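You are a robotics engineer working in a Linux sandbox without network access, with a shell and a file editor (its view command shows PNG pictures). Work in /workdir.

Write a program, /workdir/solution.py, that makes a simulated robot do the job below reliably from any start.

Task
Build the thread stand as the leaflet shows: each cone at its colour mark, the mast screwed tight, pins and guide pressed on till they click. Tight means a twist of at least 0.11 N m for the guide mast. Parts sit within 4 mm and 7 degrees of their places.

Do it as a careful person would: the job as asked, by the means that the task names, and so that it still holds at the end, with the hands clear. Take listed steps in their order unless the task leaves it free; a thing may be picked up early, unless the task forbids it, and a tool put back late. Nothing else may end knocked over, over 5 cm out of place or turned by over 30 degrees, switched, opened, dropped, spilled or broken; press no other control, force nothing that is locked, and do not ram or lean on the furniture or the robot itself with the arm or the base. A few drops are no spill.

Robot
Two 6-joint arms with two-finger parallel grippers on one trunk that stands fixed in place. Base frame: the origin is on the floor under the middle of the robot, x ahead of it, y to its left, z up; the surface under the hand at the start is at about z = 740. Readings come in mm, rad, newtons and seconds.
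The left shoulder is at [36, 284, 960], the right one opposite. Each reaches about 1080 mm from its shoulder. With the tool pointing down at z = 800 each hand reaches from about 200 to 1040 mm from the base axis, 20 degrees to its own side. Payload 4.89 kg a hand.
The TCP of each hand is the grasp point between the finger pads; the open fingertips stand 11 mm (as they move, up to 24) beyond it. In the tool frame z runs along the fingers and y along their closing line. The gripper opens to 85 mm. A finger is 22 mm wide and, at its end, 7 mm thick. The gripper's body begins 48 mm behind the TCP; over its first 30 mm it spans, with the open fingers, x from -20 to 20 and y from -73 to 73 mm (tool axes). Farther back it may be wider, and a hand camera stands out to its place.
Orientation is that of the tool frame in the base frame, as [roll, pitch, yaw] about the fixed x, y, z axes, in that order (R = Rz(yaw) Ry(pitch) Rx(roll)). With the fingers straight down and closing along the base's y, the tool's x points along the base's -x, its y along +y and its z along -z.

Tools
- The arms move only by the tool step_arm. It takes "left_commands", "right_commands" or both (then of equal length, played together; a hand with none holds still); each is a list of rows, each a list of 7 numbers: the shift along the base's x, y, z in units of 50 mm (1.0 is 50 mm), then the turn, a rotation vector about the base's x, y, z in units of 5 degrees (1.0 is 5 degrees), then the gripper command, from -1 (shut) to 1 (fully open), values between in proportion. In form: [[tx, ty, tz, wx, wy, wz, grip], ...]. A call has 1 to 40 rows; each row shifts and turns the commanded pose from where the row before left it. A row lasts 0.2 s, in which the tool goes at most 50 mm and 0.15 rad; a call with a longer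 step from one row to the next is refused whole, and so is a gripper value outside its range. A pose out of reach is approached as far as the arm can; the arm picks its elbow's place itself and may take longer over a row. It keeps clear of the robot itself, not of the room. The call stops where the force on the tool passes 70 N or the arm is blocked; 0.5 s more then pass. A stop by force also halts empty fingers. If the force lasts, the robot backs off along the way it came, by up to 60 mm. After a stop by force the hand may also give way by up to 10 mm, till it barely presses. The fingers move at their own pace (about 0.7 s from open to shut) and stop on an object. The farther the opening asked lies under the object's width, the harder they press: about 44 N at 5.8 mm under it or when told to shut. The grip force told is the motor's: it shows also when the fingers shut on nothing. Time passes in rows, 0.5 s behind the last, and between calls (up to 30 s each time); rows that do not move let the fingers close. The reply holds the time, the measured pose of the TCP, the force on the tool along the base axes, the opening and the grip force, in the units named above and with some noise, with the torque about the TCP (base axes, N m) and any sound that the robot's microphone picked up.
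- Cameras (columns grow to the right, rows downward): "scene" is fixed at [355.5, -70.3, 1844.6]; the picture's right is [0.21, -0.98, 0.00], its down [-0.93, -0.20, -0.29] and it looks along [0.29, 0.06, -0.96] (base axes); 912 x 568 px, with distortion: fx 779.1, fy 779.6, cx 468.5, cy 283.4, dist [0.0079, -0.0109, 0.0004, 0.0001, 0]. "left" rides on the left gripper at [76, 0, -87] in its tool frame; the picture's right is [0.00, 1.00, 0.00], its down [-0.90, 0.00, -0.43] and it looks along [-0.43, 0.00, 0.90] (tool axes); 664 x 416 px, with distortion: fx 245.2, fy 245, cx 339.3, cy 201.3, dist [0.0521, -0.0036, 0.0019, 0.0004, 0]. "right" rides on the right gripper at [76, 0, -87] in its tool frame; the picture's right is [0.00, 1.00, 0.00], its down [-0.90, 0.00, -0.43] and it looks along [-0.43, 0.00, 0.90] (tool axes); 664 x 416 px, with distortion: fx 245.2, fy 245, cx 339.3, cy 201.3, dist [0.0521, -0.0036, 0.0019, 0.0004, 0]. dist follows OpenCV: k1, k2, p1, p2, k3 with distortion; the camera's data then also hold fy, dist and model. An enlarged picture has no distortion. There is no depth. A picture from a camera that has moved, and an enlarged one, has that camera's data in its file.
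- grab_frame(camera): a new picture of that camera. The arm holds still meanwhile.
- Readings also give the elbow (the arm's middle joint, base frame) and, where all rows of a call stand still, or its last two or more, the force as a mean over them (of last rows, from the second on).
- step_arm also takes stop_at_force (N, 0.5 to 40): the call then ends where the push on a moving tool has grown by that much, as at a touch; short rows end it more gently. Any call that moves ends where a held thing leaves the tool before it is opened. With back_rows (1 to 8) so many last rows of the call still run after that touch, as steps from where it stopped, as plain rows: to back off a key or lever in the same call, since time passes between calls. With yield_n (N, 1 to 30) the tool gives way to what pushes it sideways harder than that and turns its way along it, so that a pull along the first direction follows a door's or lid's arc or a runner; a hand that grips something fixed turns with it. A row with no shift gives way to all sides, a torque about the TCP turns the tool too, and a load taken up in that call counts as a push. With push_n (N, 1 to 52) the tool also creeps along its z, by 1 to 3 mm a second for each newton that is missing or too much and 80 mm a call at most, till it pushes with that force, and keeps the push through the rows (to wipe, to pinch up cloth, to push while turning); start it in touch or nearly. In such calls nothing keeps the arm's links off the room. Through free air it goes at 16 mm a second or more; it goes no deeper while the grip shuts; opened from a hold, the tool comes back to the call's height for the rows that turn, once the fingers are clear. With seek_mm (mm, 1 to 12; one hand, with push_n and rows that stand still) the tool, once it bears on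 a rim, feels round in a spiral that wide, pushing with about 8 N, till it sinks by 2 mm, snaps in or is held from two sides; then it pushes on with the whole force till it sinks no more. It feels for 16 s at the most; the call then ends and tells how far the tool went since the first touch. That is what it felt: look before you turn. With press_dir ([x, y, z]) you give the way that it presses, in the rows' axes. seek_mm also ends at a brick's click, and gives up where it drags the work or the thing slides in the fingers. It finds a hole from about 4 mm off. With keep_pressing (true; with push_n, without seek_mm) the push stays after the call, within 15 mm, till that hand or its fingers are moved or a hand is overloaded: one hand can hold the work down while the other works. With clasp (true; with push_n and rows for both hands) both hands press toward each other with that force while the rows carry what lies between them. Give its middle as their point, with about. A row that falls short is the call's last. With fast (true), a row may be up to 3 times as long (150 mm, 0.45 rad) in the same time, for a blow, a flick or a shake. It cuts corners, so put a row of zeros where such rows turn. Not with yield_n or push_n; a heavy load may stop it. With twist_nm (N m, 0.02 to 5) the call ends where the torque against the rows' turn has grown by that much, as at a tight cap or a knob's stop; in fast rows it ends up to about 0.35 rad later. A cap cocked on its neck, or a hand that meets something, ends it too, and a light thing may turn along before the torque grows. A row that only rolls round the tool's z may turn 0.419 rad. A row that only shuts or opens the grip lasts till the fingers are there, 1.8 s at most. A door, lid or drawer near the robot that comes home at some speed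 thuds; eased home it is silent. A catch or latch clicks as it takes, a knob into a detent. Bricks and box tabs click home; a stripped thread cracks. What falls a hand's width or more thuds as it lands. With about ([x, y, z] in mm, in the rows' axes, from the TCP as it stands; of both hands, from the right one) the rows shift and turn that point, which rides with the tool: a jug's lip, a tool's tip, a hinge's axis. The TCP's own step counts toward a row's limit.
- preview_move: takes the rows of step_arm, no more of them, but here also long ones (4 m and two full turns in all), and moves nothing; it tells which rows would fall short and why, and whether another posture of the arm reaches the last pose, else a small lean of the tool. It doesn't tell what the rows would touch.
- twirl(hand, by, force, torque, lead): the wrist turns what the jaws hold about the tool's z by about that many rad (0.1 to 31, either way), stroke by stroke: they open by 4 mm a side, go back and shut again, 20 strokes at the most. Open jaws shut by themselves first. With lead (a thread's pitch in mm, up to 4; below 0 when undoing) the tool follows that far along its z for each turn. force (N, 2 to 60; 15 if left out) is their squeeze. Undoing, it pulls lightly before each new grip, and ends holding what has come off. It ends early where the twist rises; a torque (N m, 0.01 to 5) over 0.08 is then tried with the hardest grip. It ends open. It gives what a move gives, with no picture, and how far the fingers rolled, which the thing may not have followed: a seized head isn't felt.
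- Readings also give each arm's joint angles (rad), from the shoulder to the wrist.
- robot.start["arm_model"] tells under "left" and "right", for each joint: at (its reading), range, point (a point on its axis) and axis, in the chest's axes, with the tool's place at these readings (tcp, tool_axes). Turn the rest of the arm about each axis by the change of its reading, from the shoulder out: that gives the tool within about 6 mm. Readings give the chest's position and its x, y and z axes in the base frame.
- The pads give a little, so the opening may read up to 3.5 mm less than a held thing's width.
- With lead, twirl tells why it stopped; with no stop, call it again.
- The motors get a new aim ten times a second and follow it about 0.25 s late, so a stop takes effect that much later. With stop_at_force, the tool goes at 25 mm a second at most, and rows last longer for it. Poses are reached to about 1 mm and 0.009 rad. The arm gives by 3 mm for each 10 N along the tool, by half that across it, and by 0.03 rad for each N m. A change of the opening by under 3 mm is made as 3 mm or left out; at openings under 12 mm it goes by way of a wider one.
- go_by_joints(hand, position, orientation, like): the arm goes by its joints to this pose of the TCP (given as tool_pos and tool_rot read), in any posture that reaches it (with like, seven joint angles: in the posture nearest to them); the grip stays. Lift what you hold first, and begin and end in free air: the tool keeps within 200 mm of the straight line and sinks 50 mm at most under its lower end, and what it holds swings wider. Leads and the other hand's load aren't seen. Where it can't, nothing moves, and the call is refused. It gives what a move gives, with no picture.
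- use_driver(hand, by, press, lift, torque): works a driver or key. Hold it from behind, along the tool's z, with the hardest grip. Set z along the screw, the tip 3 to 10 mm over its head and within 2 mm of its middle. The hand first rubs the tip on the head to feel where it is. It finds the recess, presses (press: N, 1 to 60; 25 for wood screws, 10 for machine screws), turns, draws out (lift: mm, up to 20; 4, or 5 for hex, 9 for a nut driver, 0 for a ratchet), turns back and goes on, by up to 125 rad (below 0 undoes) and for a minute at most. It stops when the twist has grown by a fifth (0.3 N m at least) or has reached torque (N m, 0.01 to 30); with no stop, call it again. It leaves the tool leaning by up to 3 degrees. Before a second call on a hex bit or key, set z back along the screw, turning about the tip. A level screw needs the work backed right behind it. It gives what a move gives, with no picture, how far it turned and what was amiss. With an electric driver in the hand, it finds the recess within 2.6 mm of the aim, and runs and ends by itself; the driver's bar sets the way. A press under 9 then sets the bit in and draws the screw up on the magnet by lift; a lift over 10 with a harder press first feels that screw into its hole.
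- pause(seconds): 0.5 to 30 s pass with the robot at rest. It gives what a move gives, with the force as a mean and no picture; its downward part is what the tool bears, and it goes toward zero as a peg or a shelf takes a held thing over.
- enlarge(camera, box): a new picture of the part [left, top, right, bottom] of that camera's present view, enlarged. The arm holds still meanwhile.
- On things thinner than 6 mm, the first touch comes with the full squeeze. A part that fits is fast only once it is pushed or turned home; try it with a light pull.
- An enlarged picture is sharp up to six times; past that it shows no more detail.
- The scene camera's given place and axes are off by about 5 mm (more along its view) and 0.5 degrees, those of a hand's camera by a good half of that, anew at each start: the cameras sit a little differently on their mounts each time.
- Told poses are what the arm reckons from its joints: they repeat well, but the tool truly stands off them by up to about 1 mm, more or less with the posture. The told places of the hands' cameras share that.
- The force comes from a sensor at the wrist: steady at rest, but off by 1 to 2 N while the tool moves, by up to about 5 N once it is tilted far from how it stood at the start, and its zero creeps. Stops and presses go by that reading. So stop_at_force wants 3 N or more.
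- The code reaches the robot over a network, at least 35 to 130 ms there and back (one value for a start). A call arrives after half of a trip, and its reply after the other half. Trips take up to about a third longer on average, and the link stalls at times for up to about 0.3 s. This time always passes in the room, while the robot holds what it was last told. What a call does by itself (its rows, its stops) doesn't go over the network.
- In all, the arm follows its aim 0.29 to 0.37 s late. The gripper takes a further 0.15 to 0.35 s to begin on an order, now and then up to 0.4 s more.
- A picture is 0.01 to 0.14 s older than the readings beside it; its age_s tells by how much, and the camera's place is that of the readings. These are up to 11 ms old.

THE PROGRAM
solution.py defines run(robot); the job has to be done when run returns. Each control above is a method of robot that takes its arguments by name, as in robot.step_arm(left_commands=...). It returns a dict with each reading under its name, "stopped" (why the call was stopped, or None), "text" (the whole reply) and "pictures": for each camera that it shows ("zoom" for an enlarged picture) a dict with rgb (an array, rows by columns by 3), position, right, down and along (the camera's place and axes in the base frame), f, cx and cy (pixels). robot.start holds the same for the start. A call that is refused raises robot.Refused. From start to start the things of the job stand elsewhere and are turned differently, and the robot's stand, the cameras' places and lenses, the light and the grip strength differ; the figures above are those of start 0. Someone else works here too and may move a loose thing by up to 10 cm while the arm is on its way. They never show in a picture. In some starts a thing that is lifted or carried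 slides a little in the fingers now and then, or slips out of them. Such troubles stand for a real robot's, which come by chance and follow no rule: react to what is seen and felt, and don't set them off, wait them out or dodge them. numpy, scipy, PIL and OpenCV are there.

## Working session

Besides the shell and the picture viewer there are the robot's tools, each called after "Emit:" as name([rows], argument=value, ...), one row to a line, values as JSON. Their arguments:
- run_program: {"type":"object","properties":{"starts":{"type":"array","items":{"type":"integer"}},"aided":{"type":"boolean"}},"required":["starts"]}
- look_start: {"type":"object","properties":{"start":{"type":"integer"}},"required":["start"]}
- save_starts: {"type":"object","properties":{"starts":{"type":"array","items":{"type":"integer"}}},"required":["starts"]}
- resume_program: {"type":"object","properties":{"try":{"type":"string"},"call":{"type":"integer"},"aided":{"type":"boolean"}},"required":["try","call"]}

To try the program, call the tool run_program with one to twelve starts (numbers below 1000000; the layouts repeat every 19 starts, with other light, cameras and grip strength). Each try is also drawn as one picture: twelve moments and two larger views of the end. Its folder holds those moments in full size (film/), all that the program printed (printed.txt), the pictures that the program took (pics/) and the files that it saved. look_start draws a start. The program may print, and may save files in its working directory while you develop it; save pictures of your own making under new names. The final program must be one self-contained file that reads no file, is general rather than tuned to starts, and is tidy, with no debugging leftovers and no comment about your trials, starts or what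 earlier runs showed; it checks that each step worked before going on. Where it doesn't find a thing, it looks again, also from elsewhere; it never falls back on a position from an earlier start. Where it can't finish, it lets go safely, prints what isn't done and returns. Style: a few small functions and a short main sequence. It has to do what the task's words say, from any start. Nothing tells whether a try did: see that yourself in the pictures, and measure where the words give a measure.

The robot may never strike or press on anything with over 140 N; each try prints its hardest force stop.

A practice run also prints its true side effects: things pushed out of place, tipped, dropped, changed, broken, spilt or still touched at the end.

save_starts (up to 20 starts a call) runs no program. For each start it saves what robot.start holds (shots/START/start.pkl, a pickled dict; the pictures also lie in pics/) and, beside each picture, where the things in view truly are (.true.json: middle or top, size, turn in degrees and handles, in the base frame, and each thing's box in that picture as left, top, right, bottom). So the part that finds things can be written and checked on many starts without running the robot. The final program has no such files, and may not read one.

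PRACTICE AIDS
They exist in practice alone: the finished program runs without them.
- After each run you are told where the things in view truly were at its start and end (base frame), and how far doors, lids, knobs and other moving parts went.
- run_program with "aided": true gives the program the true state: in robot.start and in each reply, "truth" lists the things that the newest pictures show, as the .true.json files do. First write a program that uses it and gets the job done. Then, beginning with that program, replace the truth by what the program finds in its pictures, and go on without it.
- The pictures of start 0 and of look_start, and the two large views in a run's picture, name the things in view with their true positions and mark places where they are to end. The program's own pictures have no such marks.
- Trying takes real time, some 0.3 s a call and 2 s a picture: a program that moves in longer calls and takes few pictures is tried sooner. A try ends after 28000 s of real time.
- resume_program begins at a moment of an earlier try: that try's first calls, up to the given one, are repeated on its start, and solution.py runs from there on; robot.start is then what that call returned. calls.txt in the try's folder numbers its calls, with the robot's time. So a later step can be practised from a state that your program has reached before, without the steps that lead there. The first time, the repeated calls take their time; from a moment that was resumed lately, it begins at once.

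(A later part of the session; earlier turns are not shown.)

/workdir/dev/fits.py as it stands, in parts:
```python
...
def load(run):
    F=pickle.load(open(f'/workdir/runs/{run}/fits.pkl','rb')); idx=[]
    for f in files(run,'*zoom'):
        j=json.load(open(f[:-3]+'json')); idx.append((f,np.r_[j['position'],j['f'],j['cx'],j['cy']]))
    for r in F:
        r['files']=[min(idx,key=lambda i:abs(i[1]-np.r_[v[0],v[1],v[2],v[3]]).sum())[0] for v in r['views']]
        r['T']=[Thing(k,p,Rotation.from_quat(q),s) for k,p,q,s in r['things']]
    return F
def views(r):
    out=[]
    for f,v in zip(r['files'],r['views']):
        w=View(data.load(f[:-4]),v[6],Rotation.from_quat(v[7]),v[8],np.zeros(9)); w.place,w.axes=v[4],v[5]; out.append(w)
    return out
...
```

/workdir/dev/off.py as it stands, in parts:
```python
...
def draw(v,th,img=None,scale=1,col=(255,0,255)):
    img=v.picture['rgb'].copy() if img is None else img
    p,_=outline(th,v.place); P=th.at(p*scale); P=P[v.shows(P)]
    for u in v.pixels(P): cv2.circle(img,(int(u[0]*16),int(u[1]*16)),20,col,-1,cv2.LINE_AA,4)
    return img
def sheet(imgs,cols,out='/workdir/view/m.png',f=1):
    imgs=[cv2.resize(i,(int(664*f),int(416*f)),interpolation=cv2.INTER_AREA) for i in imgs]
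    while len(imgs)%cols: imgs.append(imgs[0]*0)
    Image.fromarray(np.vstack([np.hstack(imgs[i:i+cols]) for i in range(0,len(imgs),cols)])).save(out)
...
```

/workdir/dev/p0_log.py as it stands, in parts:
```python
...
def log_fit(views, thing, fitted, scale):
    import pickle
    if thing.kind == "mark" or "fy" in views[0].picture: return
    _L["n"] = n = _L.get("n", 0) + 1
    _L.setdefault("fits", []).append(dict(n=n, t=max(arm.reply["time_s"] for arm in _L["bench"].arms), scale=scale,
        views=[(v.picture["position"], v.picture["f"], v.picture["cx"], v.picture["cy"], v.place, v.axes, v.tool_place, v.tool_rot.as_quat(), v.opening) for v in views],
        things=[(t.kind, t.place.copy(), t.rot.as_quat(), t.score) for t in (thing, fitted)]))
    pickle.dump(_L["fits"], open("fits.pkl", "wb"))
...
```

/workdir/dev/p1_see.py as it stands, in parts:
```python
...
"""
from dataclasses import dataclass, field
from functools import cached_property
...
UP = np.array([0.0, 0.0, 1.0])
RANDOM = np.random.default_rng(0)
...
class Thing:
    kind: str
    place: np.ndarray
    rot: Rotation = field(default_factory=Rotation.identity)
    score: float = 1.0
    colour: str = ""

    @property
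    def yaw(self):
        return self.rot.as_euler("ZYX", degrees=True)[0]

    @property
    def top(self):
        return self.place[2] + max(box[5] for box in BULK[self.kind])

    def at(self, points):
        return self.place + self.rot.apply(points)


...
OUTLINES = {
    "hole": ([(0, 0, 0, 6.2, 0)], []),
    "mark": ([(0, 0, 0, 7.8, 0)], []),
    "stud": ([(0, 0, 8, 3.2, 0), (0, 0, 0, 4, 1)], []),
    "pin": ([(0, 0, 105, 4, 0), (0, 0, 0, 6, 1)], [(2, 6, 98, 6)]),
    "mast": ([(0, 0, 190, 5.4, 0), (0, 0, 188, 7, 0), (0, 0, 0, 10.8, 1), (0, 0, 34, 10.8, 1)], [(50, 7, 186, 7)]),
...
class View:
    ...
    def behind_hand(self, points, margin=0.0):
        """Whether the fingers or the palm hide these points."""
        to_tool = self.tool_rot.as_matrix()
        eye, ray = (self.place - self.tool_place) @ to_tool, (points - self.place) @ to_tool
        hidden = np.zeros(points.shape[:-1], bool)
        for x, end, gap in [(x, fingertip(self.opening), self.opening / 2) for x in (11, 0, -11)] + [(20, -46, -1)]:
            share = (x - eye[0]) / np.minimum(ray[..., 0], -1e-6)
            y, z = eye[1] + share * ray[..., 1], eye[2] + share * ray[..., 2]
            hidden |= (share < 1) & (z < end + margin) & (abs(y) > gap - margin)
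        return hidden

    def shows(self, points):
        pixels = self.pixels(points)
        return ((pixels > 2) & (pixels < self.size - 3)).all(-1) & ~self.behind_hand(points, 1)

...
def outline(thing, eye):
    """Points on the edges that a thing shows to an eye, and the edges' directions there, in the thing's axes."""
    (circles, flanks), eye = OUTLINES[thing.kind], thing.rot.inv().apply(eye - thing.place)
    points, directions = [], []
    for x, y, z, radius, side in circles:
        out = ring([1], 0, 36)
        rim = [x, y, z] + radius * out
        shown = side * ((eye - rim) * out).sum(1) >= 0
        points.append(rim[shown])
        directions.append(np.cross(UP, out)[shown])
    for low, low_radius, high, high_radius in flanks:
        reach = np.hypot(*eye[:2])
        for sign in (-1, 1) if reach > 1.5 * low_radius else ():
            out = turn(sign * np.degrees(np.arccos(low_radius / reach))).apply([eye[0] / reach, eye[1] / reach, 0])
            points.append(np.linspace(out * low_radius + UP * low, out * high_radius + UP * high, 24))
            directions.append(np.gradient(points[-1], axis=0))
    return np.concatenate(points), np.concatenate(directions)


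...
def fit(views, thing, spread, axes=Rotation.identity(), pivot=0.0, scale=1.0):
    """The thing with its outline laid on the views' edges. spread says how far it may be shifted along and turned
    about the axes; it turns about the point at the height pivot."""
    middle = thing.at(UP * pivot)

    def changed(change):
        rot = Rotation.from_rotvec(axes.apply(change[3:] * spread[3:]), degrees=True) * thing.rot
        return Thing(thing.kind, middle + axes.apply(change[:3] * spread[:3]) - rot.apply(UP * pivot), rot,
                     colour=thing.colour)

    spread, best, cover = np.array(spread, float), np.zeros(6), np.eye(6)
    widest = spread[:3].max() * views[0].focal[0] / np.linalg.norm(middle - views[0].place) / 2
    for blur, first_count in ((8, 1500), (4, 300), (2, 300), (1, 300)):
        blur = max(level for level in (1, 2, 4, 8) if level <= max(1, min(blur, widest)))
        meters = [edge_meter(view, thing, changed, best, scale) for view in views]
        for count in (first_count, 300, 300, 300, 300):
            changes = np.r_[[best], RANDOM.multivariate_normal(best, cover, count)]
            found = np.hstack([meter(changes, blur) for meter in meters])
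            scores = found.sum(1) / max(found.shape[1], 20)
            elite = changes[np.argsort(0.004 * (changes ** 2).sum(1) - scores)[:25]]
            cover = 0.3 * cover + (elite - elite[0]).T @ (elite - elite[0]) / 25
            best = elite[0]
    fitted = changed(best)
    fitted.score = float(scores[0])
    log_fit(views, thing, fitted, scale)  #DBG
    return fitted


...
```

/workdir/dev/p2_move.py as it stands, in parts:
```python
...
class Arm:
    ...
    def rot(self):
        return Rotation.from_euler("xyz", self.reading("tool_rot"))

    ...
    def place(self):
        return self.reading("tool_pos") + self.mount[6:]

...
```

```bash
cd /workdir; grep -v "survey\|aimed\|truth\|seen\|low\|grasp\|ease" runs/013_start3/log.txt | cut -c1-220 | sed 's/[()]//g;s/ 0.0\]/]/g' 
```

```text
  41.6 calib 20 [-0.4 -0.4 0.5 -0.4 0.1 0.0 4.6 -1.3 1.2 0.2] [0.11, 0.23]
  60.6 calib 20 [-1.2 -0.4 -9.0 0.1 0.0 0.0 3.1 -0.3 1.1 0.1] [0.06, 0.16]
  60.6 == 'pin', 0
  79.2 socket [0.9 0.5] 0.98
  79.2 held [[-0.5, -0.2, -0.0], [-0.3, -0.1,], 0.53, [32.2, 1.9, 9.8], [0.0, -16.6, ], 0.52, [-0.8, 0.0, -0.0], [-0.2, -0.0,], 0.57]
  84.3 tap 0, 0 [0.4 -0.2 -1.5] [0.6 0.5 -0.8]
  87.3 socket [-0.0 -0.5] 0.99
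  87.3 held [[-0.4, -0.6,], [-0.1, -0.6, -0.0], 0.51, [35.0, 2.2, 3.5], [1.0, -18.4, ], 0.53, [-0.4, -0.3,], [0.0, -0.6, -0.0], 0.55]
  93.9 tap 0, 0 [0.2 0.0 -2.9] [0.6 0.8 2.1]
  96.3   reply left snap None [661.8 159.3 821.0 -0.2 -0.1  0.2] [-2.2 2.9 30.5] 12.0 40.2
  96.3 press [3.0 0.2 0.4] snap [-2.2 2.9 30.5]
 101.5 CONFIRM pin [3.2 0.2 1.5] [0.2 -0.6 -0.0] 0.75
 101.5 == 'pin', 1
 118.4 socket [0.5 0.5] 0.97
 118.4 held [[-0.5, -0.1, -0.0], [-0.2, 0.1,], 0.59, [35.9, 1.0, 8.3], [-0.2, -17.1, ], 0.5, [-0.6, -0.1, -0.0], [-0.2, 0.1,], 0.59]
 122.9 tap 0, 0 [0.4 0.1 -3.1] [1.0 -0.8 -0.8]
 125.3   reply left snap None [660.8 64.2 821.8 -0.0  0.5  0.3] [-2.6 0.9 29.6] 12.0 39.8
 125.3 press [2.6 0.4 -0.5] snap [-2.6 0.9 29.6]
 131.6 CONFIRM pin [3.1 0.1 0.8] [0.2 -1.2] 0.76
 131.6 == 'pin', 2
 151.1 socket [0.5 0.4] 0.98
 151.1 held [[0.5, -0.2,], [-0.1, 0.3,], 0.58, [1.2, -0.2, -1.4], [-0.0, 0.8, -0.0], 0.57, [0.6, -0.0,], [-0.2, 0.2, -0.0], 0.69]
 155.5 tap 0, 0 [0.9 0.4 -1.3] [0.6 0.5 0.8]
 158.6 socket [-0.1 -0.0] 0.98
 158.6 held [[-1.0, -0.3,], [0.2, 0.5,], 0.63, [-1.3, -0.3, 0.1], [0.1, 2.9, -0.0], 0.64, [-0.8, -0.2,], [0.1, 0.5, -0.0], 0.74]
 164.6 tap 0, 0 [0.4 -0.4 -3.6] [-0.4 0.8 -0.2]
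 167.1   reply left snap None [657.8 -30.8 820.4  0.1 17.9  0.1] [-1.9 4.1 28.9] 12.0 39.9
 167.1 press [2.2 0.0 0.3] snap [-1.9 4.1 28.9]
 173.6 CONFIRM pin [1.2 -0.1 0.3] [0.1 -0.2 -0.0] 0.64
 173.6 == 'dish', 0
 186.3 socket [2.2 -0.4] 0.78
 186.3 held [[-0.2, -0.1, -0.1], [-0.0, 0.3, -0.0], 0.85, [0.1, -0.1, -0.6], [-0.1, -0.0, -0.0], 0.86, [-0.2, -0.1, -0.1], [-0.0, 0.3, -0.0], 0.85]
 190.9 tap 0, 0 [0.2 -0.3 -4.6] [-0.6 0.1 -0.1]
 193.9 slid -0.6746591466790051 [-1.0 0.3 -0.8] 57.5
 196.9 CONFIRM dish [0.4 1.1 -0.2] [-0.1 0.1] 0.73
 196.9 == 'dish', 1
 210.5 socket [1.0 -0.1] 0.67
 210.5 held [[-0.4, 0.2, -0.0], [0.0, 0.1, -0.0], 0.85, [0.2, 0.2, -0.9], [-0.0, -0.4, -0.0], 0.87, [-0.4, 0.2, -0.0], [0.0, 0.1, -0.0], 0.85]
 215.1 tap 0, 0 [-0.4 0.2 -5.1] [-0.2 1.0 -0.5]
 218.0 slid -0.6393950570454763 [0.1 0.2] 57.5
 221.0 CONFIRM dish [0.3 -1.0 0.4] [-0.0 0.2] 0.73
 221.0 == 'dish', 2
 238.2 socket [0.4 0.0] 0.66
 238.2 held [[-0.1, 0.1, -0.0], [0.1, 0.3, -0.0], 0.82, [0.7, 0.1, -1.3], [-0.0, -0.7, -0.0], 0.85, [-0.1, 0.1, -0.0], [0.1, 0.3, -0.0], 0.82]
 242.9 tap 0, 0 [-0.2 -0.2 -5.1] [0.0 0.4 -0.3]
 245.9 slid -1.144212907082192 [-0.1 0.0 -0.6] 57.5
 248.9 CONFIRM dish [-0.5 -0.5] [0.1 0.0] 0.67
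 248.9 == 'pad', 0
 263.0 socket [0.6 3.3] 0.35
 263.0 held [[0.1, 0.1, -0.0], [-0.0, -0.7,], 0.54, [2.3, 0.0, -3.5], [-0.0, -2.4, -0.0], 0.59, [0.1, 0.1, -0.0], [-0.0, -0.7,], 0.54]
 266.8 tap 0, 0 [-0.4 0.2 0.6] [-0.1 0.6 -0.2]
 270.7 socket [1.1 3.5] 0.38
 270.7 held [[0.7, -0.6,], [0.0, -0.2,], 0.57, [1.3, -0.6,], [-0.1, -3.0,], 0.6, [0.7, -0.6,], [0.0, -0.2,], 0.57]
 275.3 tap 0, 0 [0.5 -0.0 -4.1] [-0.5 -0.2 -0.2]
 277.6 slid 26.092316060905773 [-0.2 0.4 -1.0] 43.5
 280.0 CONFIRM pad [0.4 0.0 2.1] [0.1 -0.0] 0.55
 280.0 == 'pad', 1
 292.6 socket [-0.2 0.1] 0.68
 292.6 held [[0.8, -0.3, -0.1], [-0.1, -0.0, -0.0], 0.57, [3.6, -0.4, -4.1], [0.0, -3.7,], 0.65, [3.6, -0.4, -4.1], [0.0, -3.7,], 0.65]
 297.1 tap 0, 0 [0.1 -0.3 -4.3] [0.2 1.0]
 298.4 slid 46.53455592856653 [-0.4 0.8 -4.8] 42.8
 301.2 CONFIRM pad [0.0 0.2 0.1] [0.0 -0.2] 0.56
 301.2 == 'pad', 2
 316.3 socket [-0.0 0.1] 0.67
 316.3 held [[0.9, 0.1, -0.1], [0.0, 0.4,], 0.52, [3.6, 0.1, -4.0], [0.1, -3.3, -0.0], 0.62, [3.6, 0.1, -4.0], [0.1, -3.3, -0.0], 0.62]
 322.0 tap 0, 0 [-0.3 0.3 -4.7] [0.3 0.1 1.1]
 323.2 slid 48.46668609360131 [0.0 0.9 -4.0] 43.5
 326.1 CONFIRM pad [-1.0 0.3 -0.1] [0.0 -0.1] 0.55
 326.1 == 'holder', 0
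 339.4 socket [0.9 0.1] 0.45
 339.4 held [[-1.7, -0.1, -0.0], [0.1, 0.2, -0.0], 0.63, [-1.5, -0.0, -0.3], [0.2, 0.5, -0.0], 0.64, [-1.7, -0.1, -0.0], [0.1, 0.2, -0.0], 0.63]
 343.8 tap 0, 0 [-0.6 0.3 -5.4] [-0.6 1.0 -0.2]
 347.3 slid 15.445111433675606 [-1.8 -0.5 -1.8] 38.8
 350.3 CONFIRM holder [1.9 1.4 1.7] [-0.1 0.3] 0.47
 350.3 == 'holder', 1
 368.6 socket [-0.6 -0.5] 0.55
 368.6 held [[-1.1, -0.2, -0.1], [-0.0, -0.2,], 0.68, [-0.6, -0.3, -1.0], [-0.2, 0.5, -0.0], 0.71, [-1.1, -0.2, -0.1], [-0.0, -0.2,], 0.68]
 373.0 tap 0, 0 [0.2 -0.2 -4.4] [0.4 -1.2 1.2]
 377.0 slid 0.4074998210232934 [0.9 -0.4 3.4] 38.0
 380.1 CONFIRM holder [0.1 -0.7 -0.1] [0.2 0.2] 0.4
 380.1 == 'holder', 2
 397.2 socket [-1.0 -0.5] 0.57
 397.2 held [[-0.6, -0.0,], [-0.1, 0.5,], 0.64, [-1.0, -0.1, 0.4], [-0.2, 0.3,], 0.65, [-0.6, -0.0,], [-0.1, 0.5,], 0.64]
 401.5 tap 0, 0 [-0.1 -0.4 -5.4] [1.3 -0.6 0.6]
 405.5 slid 0.37038491546627483 [0.4 0.2 1.7] 36.5
 408.5 CONFIRM holder [-0.0 -0.4 -0.2] [-0.0 0.2] 0.41
 408.5 == 'mast', 1
 426.3 socket [0.5 0.1] 0.61
 426.3 held [[-0.6, -0.4, -0.0], [0.2, 0.2,], 0.55, [-1.6, -0.7, 1.7], [-0.0, 1.7, -0.0], 0.54, [-0.5, -0.3, -0.0], [0.2, 0.2, -0.0], 0.44]
 431.9 tap 0, 0 [1.4 0.1 -2.8] [1.7 2.0 -2.8]
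 434.3 catch [731.5 62.0 766.1] 6.6
 437.3 pull True 0.0 1.2999999999999998
 445.1 mast left [0.4 0.1 0.7] [-0.0 0.1] 0.75
 490.3 twirl [730.2 64.3 923.6 -32.6  0.4  0.2] None 10.001 [0.0 -0.1]
 532.2 twirl [730.0 64.6 922.2 -65.8  0.1  0.8] None 10.001 [0.0 -0.1]
 559.7 twirl [730.0 64.5 921.8 -79.7 -0.1  0.1] the twist at the wrist rose to the torque asked for 3.91 [0.0 -0.1]
 572.4 twirl [730.0 64.9 921.8 -81.7 -0.2 -0.0] the twist at the wrist rose to the torque asked for 0.0 [-0.1 -0.1]
 577.9 CONFIRM mast [1.4 0.0 -0.0] [-0.0 -0.1] 0.77
 577.9 == 'cone', 0
 598.6 socket [-1.0 -1.5] 0.52
 598.6 held [[-0.9, 0.1, -0.0], [-0.1, 0.3,], 0.62, [-2.3, 0.3, -0.3], [-0.0, 1.2,], 0.63, [-0.9, 0.1, -0.0], [-0.1, 0.3,], 0.62]
 603.4 tap 0, 0 [0.9 -0.3 -4.8] [0.2 -0.4 -0.2]
 607.2 slid -0.24052246488724904 [-0.8 -1.6 3.1] 45.2
 610.2 CONFIRM cone [1.2 0.8 1.3] [-0.5 1.1 -0.0] 0.73
 610.2 == 'cone', 1
 627.5 socket [0.0 -0.4] 0.45
 627.5 held [[0.3, -0.3, -0.0], [-0.1, 0.5,], 0.6, [-1.7, -0.8, 0.1], [-0.4, 1.5, -0.0], 0.61, [0.3, -0.3, -0.0], [-0.1, 0.5,], 0.6]
 632.3 tap 0, 0 [0.1 -0.5 -5.9] [0.5 -1.0 0.7]
 636.0 slid -0.2127250950711641 [0.7 0.4 1.2] 44.0
 638.8 CONFIRM cone [-0.1 -0.3 0.4] [0.8 -0.2] 0.68
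 638.8 == 'cone', 2
 653.6 socket [0.1 0.1] 0.5
 653.6 held [[-0.9, -0.4, -0.0], [-0.1, 0.4, -0.0], 0.64, [-1.8, -0.6, -0.4], [-0.2, 1.2,], 0.65, [-0.9, -0.4, -0.0], [-0.1, 0.4, -0.0], 0.64]
 659.3 tap 0, 0 [0.1 0.4 -5.9] [0.3 -0.5 0.2]
 663.1 slid -0.24757160367539655 [0.4 -0.1 2.6] 44.0
 666.3 CONFIRM cone [-0.1 -0.1 0.6] [0.5 0.1] 0.77
 666.3 == 'guide', 1
 685.2 socket [0.9 -0.0] 0.58
 685.2 held [[-1.1, 0.1, -0.0], [-0.0, -1.2, 0.6], 0.7, [-1.2, 0.1, -0.4], [-0.0, -0.9, 0.6], 0.7, [-1.1, 0.1, -0.0], [-0.0, -1.2, 0.6], 0.7]
 689.4 tap 0, 0 [0.1 -0.3 -1.1] [0.0 -0.4 2.2]
 692.6 socket [0.1 -0.2] 0.58
 692.6 held [[-0.1, -0.1,], [-0.0, -0.5,], 0.69, [-0.1, -0.1,], [-0.0, -0.5, -0.0], 0.69, [-0.1, -0.1,], [-0.0, -0.5,], 0.69]
 696.3 tap 0, 0 [-0.1 -0.2] [-0.3 -0.4 0.7]
 700.0 tap 1, 0 [1.0 0.2 1.0] [0.0 0.1 1.7]
 704.4 tap -1, 0 [-1.1 -0.2 -4.3] [0.4 -0.4 0.5]
 706.8   reply right snap None [732.4 64.1 959.0 -0.9 -1.2  0.1] [-3.4 -2.5 27.6] 26.0 39.8
 706.8 press [0.3 0.1 -1.6] snap [-3.4 -2.5 27.6]
 712.8 CONFIRM guide [-0.1 0.3 -0.3] [-0.1 -0.4 -0.3] 0.76
 716.5 END cpu 35
```

```bash
cd /workdir/dev; python3 fits.py 013_start0:65:70:78.1:78.2 013_start12:67:72:81.1 013_start3:79.1:79.3
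```

```text
(no output)
```

View /workdir/view/m.png

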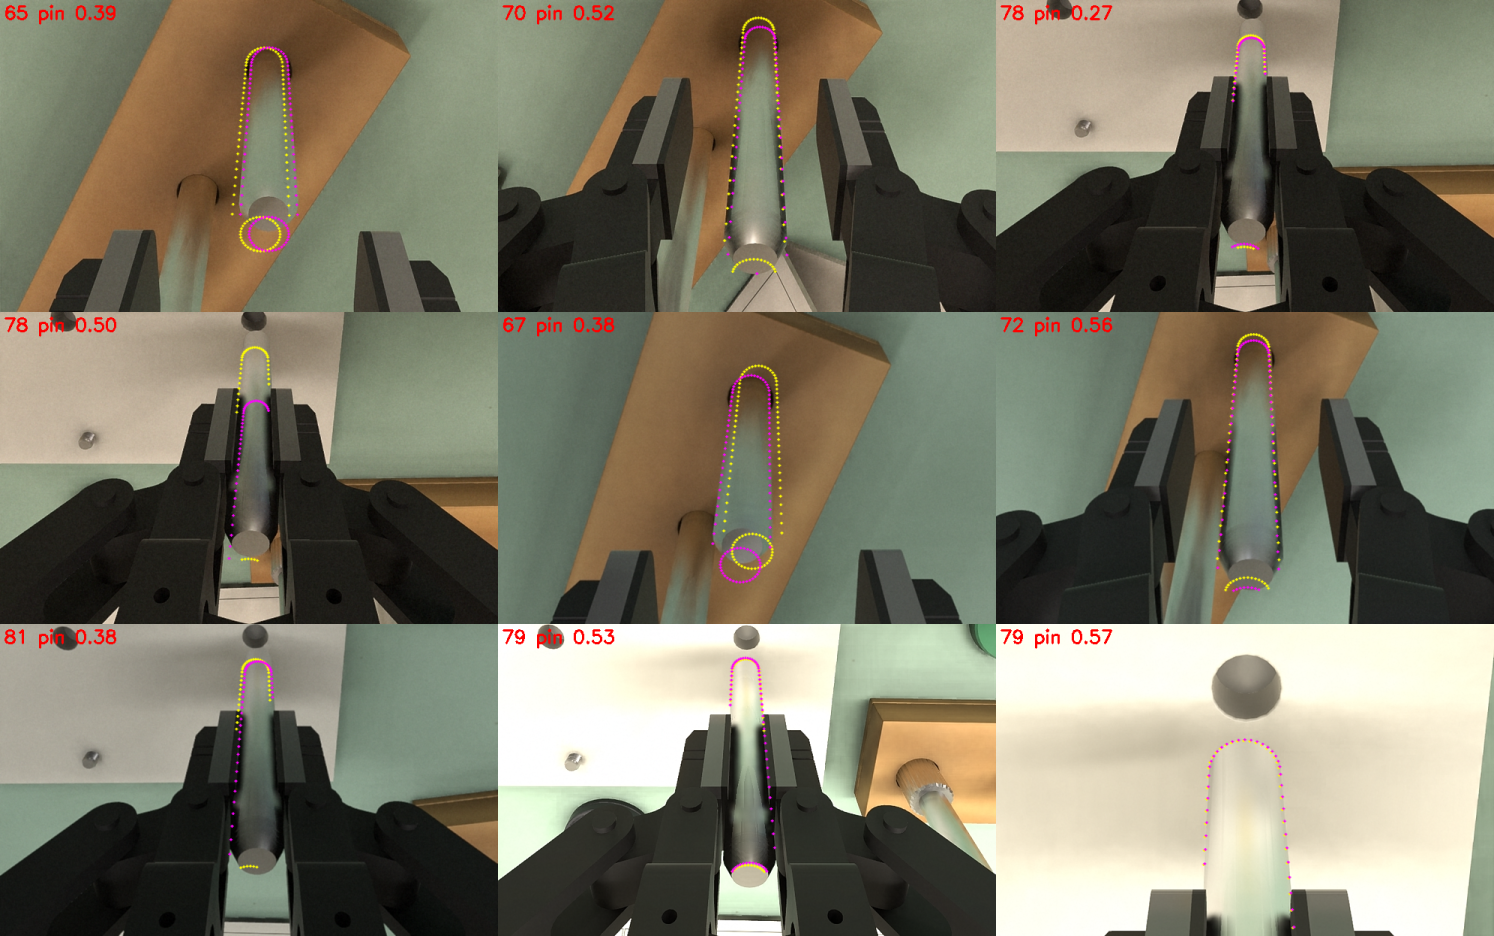

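```bash
cd /workdir/dev; python3 fits.py 013_start3:263.0:292.2:301:339.0:339.1:350:426.0:685.0:685.1
```

```text
(no output)
```

View /workdir/view/m.png

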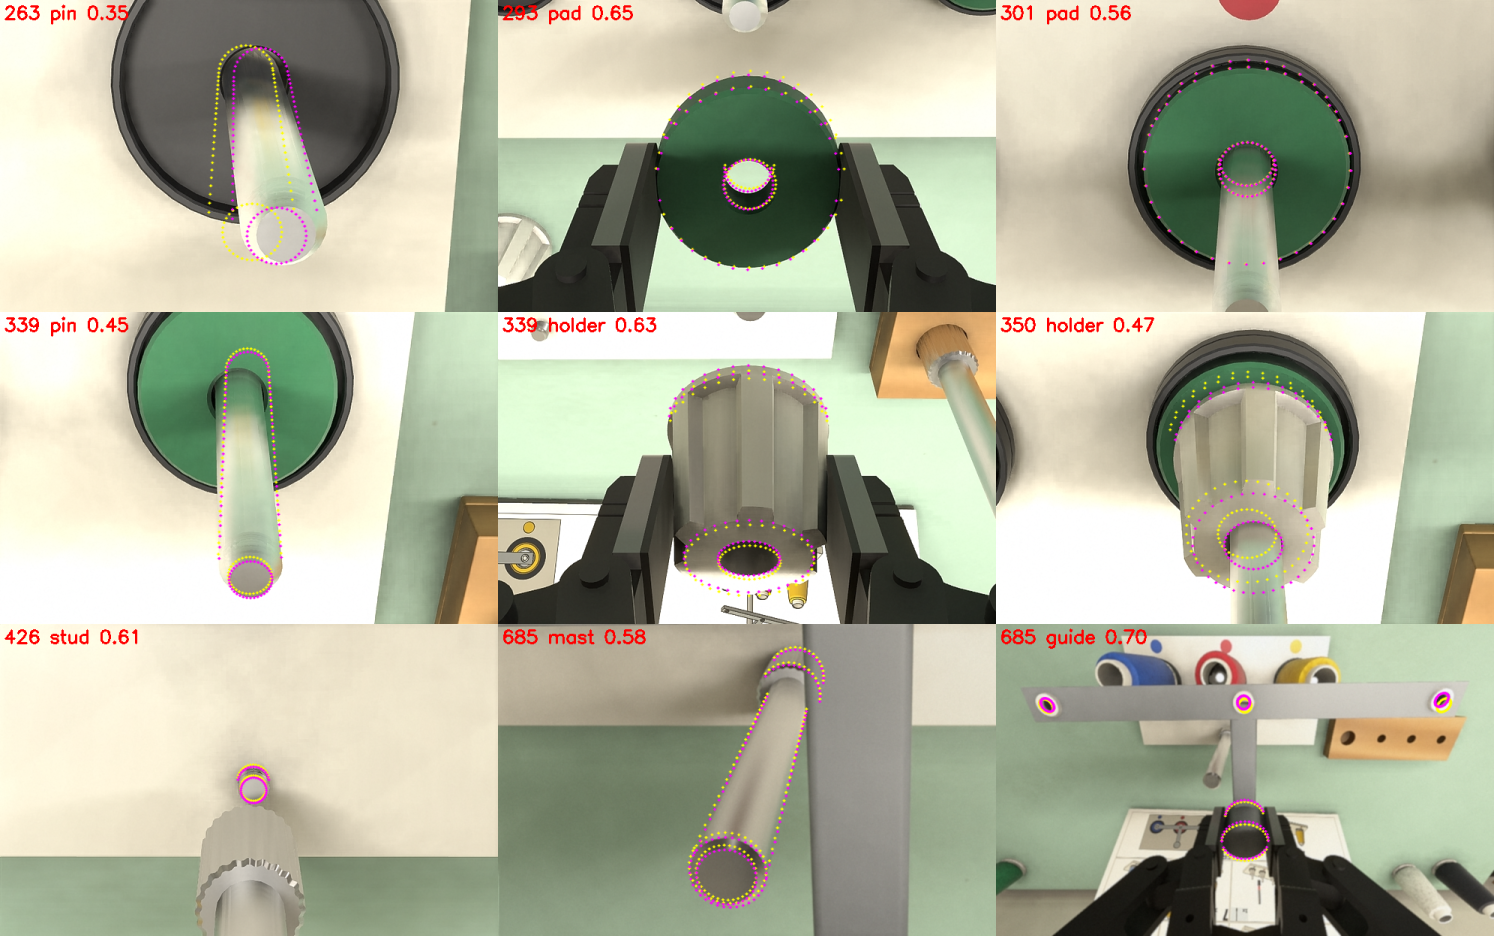

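```bash
cd /workdir/dev
python3 - <<'E'
s=open('p1_see.py').read()
s=s.replace("from dataclasses import dataclass, field","from dataclasses import dataclass, field, replace")
s=s.replace('''    colour: str = ""

''','''    colour: str = ""
    shown: tuple = (-1, 999)  # the heights between which its outline is looked for

''')
s=s.replace("+ [(20, -46, -1)]","+ [(20, -52, -9)]")
s=s.replace("~self.behind_hand(points, 1)","~self.behind_hand(points, 2.5)")
s=s.replace('''    return np.concatenate(points), np.concatenate(directions)
''','''    points, directions = np.concatenate(points), np.concatenate(directions)
    wanted = (points[:, 2] > thing.shown[0]) & (points[:, 2] < thing.shown[1])
    return points[wanted], directions[wanted]
''')
s=s.replace('''        return Thing(thing.kind, middle + axes.apply(change[:3] * spread[:3]) - rot.apply(UP * pivot), rot,
                     colour=thing.colour)
''','''        return replace(thing, place=middle + axes.apply(change[:3] * spread[:3]) - rot.apply(UP * pivot), rot=rot)
''')
s=s.replace("changes = np.r_[[best], RANDOM.multivariate_normal(best, cover, count)]","changes = np.r_[[best], RANDOM.multivariate_normal(best, cover, count).clip(-3, 3)]")
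open('p1_see.py','w').write(s)
s=open('p0_log.py').read()
s=s.replace("t.rot.as_quat(), t.score) for","t.rot.as_quat(), t.score, t.shown) for")
open('p0_log.py','w').write(s)
s=open('fits.py').read()
s=s.replace("Thing(k,p,Rotation.from_quat(q),s) for k,p,q,s in","Thing(k,p,Rotation.from_quat(q),s,'',*w) for k,p,q,s,*w in")
open('fits.py','w').write(s)
E
cat > t8.py <<'E'
from fits import *
F=load('013_start3')
def at(F,t,i=0): return [r for r in F if abs(r['t']-t)<1.01][i]
for t in (263,292.6,316.3):
    r=at(F,t,1); v=views(r); T=r['T'][0]; print(t,v[0].opening)
    for sx in (1,1.03,1.06,1.09):
        print(sx,[ (sy,round(f.score,2),round(T.rot.inv().apply(f.place-T.place)[0],1)) for sy in (.82,.84,.86,.88) for f in [fit(v,T,[1,.6,.1,.3,.7,0],T.rot,0,np.array([sx,sy,1]))]])
# absent parts
for t,kind,dz in ((196.9,'pad',3.5),(221,'pad',3.5),(280,'holder',8),(301,'holder',8),(101.5,'dish',14.5),(131.6,'dish',14.5),(350,'cone',.5),(380,'cone',.5)):
    r=at(F,t); T=r['T'][0]; f=fit(views(r),Thing(kind,T.place+UP*dz),[.8,.8,2,.5,.5,0]); print('absent',kind,round(f.score,2),f.place-T.place-UP*dz)
# racked pins
for run,ts in (('013_start0',(65,70)),('013_start12',(67,72))):
    G=load(run)
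    for t in ts:
        r=at(G,t); T=replace(r['T'][0],shown=(30,999)); f=fit(views(r),T,[5,5,0,0,0,0]); print(run,t,f.place,round(f.score,2))
E
python3 t8.py | sed 's/np.float64//g'
```

```text
263 43.5
1 [(0.82, 0.51, (0.2)), (0.84, 0.55, (0.2)), (0.86, 0.54, (0.2)), (0.88, 0.55, (0.4))]
1.03 [(0.82, 0.52, (0.3)), (0.84, 0.55, (0.3)), (0.86, 0.54, (0.3)), (0.88, 0.53, (0.4))]
1.06 [(0.82, 0.5, (0.2)), (0.84, 0.53, (0.2)), (0.86, 0.51, (0.3)), (0.88, 0.49, (0.3))]
1.09 [(0.82, 0.49, (0.1)), (0.84, 0.5, (0.0)), (0.86, 0.5, (-0.1)), (0.88, 0.5, (-0.1))]
292.6 43.2
1 [(0.82, 0.54, (0.8)), (0.84, 0.56, (0.7)), (0.86, 0.56, (0.7)), (0.88, 0.55, (1.3))]
1.03 [(0.82, 0.55, (1.3)), (0.84, 0.56, (1.4)), (0.86, 0.56, (1.4)), (0.88, 0.56, (1.5))]
1.06 [(0.82, 0.54, (1.2)), (0.84, 0.54, (1.2)), (0.86, 0.53, (1.3)), (0.88, 0.51, (1.4))]
1.09 [(0.82, 0.53, (1.2)), (0.84, 0.51, (1.1)), (0.86, 0.5, (1.1)), (0.88, 0.5, (1.0))]
316.3 44.0
1 [(0.82, 0.5, (0.9)), (0.84, 0.51, (0.9)), (0.86, 0.52, (0.9)), (0.88, 0.53, (1.5))]
1.03 [(0.82, 0.51, (1.3)), (0.84, 0.51, (1.4)), (0.86, 0.52, (1.5)), (0.88, 0.5, (1.7))]
1.06 [(0.82, 0.5, (1.3)), (0.84, 0.49, (1.4)), (0.86, 0.48, (1.5)), (0.88, 0.45, (1.5))]
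1.09 [(0.82, 0.49, (1.2)), (0.84, 0.48, (1.3)), (0.86, 0.46, (1.1)), (0.88, 0.46, (1.1))]
absent pad 0.56 [-1.31  1.3  -0.97]
absent pad 0.5 [-1.35 -0.66 -1.39]
absent holder 0.33 [-2.4   0.74 -3.89]
absent holder 0.28 [-2.39 -1.04 -6.  ]
absent dish 0.16 [-0.38  0.08  0.73]
absent dish 0.17 [-0.33 -0.08 -0.71]
absent cone 0.08 [-0.33 -1.38 -4.11]
absent cone 0.12 [-1.37 -0.43 -4.72]
013_start0 65 [808.8  181.87 746.  ] 0.63
013_start0 70 [814.91 172.98 746.  ] 0.45
013_start12 67 [936.21 442.6  746.  ] 0.64
013_start12 72 [940.71 436.17 746.  ] 0.42
```

```bash
cd /workdir/dev; cat > t9.py <<'E'
from fits import *
import p1_see
F=load('013_start3')
rs=[r for r in F if r['T'][0].kind=='pad']
print([(round(r['t']),round(r['T'][1].score,2)) for r in rs])
for r in [r for r in rs if round(r['t']) in (round(rs[1]['t']),)][:1]+[q for q in rs if abs(q['t']-292.6)<1][:1]:
    v=views(r)[0]; T=r['T'][1]; im=v.picture['rgb']
    Image.fromarray(draw(v,T,scale=r['scale'])).save(f"/workdir/view/p{int(r['t'])>280}.png")
a=[np.array(Image.open(f'/workdir/view/p{b}.png')) for b in (False,True)]
sheet(a,2,f=1.2)
E
python3 t9.py; grep "truth" ../runs/013_start3/log.txt | grep "cone\|pad" | cut -c1-80
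```

```text
[(253, 0.74), (256, 0.5), (263, 0.54), (263, 0.59), (271, 0.57), (271, 0.6), (280, 0.55), (282, 0.69), (285, 0.5), (293, 0.57), (293, 0.65), (301, 0.56), (305, 0.77), (308, 0.53), (316, 0.52), (316, 0.62), (326, 0.55)]
 252.7   truth pad [0.6 0.2 1.1] tilt 0 yaw -93.0
 255.9   truth pad [-0.5 0.3 1.1] tilt 0 yaw -93.0
 263.0   truth pad [-1.1 0.4 0.7] tilt 0 yaw -77.0
 270.7   truth pad [-1.3 -0.2 1.4] tilt 1 yaw -76.0
 280.0   truth pad [-0.3 0.7 1.6] tilt 0 yaw -63.0
 282.1   truth pad [-0.4 1.5 1.1] tilt 0 yaw 100.0
 285.1   truth pad [-0.8 0.5 1.1] tilt 0 yaw 100.0
 292.6   truth pad [-1.1 -0.4 1.7] tilt 0 yaw 101.0
 301.2   truth pad [-0.4 0.7 1.6] tilt 0 yaw 105.0
 304.7   truth pad [-0.3 0.7 1.1] tilt 0 yaw -177.0
 307.8   truth pad [-1.0 0.3 1.1] tilt 0 yaw -177.0
 316.3   truth pad [-0.9 0.5 1.3] tilt 0 yaw -178.0
 326.1   truth pad [-1.6 0.7 1.6] tilt 0 yaw -170.0
 584.9   truth cone [-4.4 -3.3 1.1] tilt 0 yaw -104.0
 589.1   truth cone [-0.7 0.7 1.1] tilt 0 yaw -104.0
 598.6   truth cone [-0.4 1.2 0.8] tilt 0 yaw -148.0
 610.2   truth cone [3.7 1.7 1.1] tilt 0 yaw -148.0
 614.6   truth cone [-2.9 -0.8 1.1] tilt 0 yaw -15.0
 618.8   truth cone [-0.5 0.5 1.1] tilt 0 yaw -15.0
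 627.5   truth cone [-1.0 -0.9 1.1] tilt 0 yaw -59.0
 638.8   truth cone [-1.4 -1.3 1.1] tilt 0 yaw -60.0
 642.2   truth cone [-1.4 0.2 1.1] tilt 0 yaw 179.0
 646.3   truth cone [-0.9 -0.0 1.1] tilt 0 yaw 179.0
 653.6   truth cone [-1.0 -0.3 1.2] tilt 0 yaw 165.0
 666.3   truth cone [-0.6 -1.3 1.1] tilt 0 yaw 164.0
```

View /workdir/view/m.png

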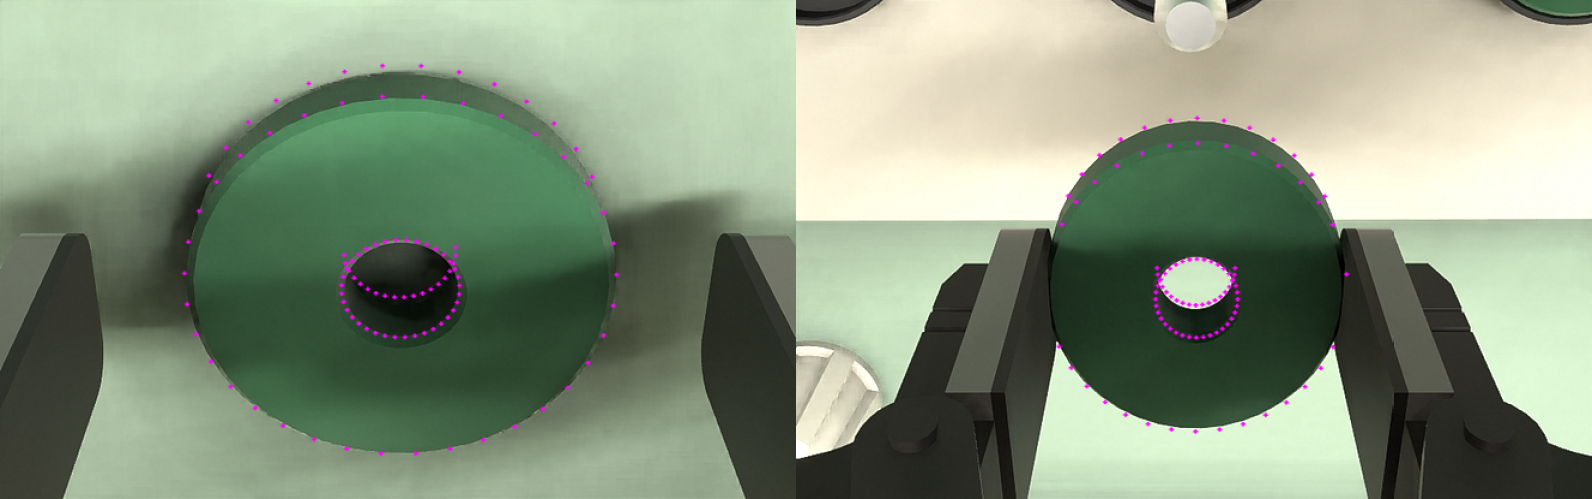

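```bash
cd /workdir/dev; cat > t9.py <<'E'
from fits import *
import p1_see
F=load('013_start3')
rs=[r for r in F if r['T'][0].kind=='pad']; rs=[rs[i] for i in (0,1,2,7,8,9,12,13,14)]
V=[views(r) for r in rs]
for R,h,c in ((25.5,7,0),(25,7,.8),(25,7,.5),(25.2,7,.8),(25,6.8,.8),(25,7.2,.8),(25,7,1.1)):
    OUTLINES['pad']=([(0,0,8-c,R,0),(0,0,c,R,1),(0,0,c,h,-1),(0,0,8-c,h,0)],[])
    fs=[fit(v,r['T'][1],[1,.6,1.5,.1,.1,0],r['T'][0].rot,0,np.array([1,.86 if r['scale'] is not 1.0 and np.size(r['scale'])>1 else 1,1])) for v,r in zip(V,rs)]
    print(R,h,c,np.array([f.score for f in fs]),np.array([f.place[2]-r['T'][1].place[2] for f,r in zip(fs,rs)]).round(1))
E
python3 t9.py 2>/dev/null
```

```text
25.5 7 0 [0.76 0.59 0.56 0.72 0.6  0.59 0.8  0.6  0.55] [-1.4 -1.4 -1.5 -1.3 -1.4 -1.  -1.4 -1.2 -1.3]
25 7 0.8 [0.78 0.6  0.68 0.74 0.66 0.75 0.8  0.67 0.73] [1.4 1.6 0.6 1.2 1.2 1.6 1.1 1.5 1.7]
25 7 0.5 [0.78 0.57 0.66 0.74 0.63 0.71 0.8  0.63 0.68] [1.2 1.2 0.4 1.  1.  1.3 1.  1.3 1.5]
25.2 7 0.8 [0.79 0.62 0.69 0.75 0.68 0.75 0.81 0.68 0.74] [ 0.5  0.8 -0.1  0.2  0.5  0.9  0.1  0.8  1. ]
25 6.8 0.8 [0.79 0.65 0.69 0.76 0.71 0.76 0.82 0.72 0.74] [1.6 1.7 1.  1.5 1.5 1.8 1.5 1.8 1.9]
25 7.2 0.8 [0.76 0.53 0.65 0.73 0.61 0.71 0.77 0.6  0.7 ] [0.9 1.3 0.4 0.9 1.  1.4 0.7 1.4 1.6]
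25 7 1.1 [0.78 0.6  0.68 0.74 0.66 0.75 0.79 0.65 0.74] [1.4 1.8 1.  1.2 1.6 1.9 1.4 1.9 1.9]
```

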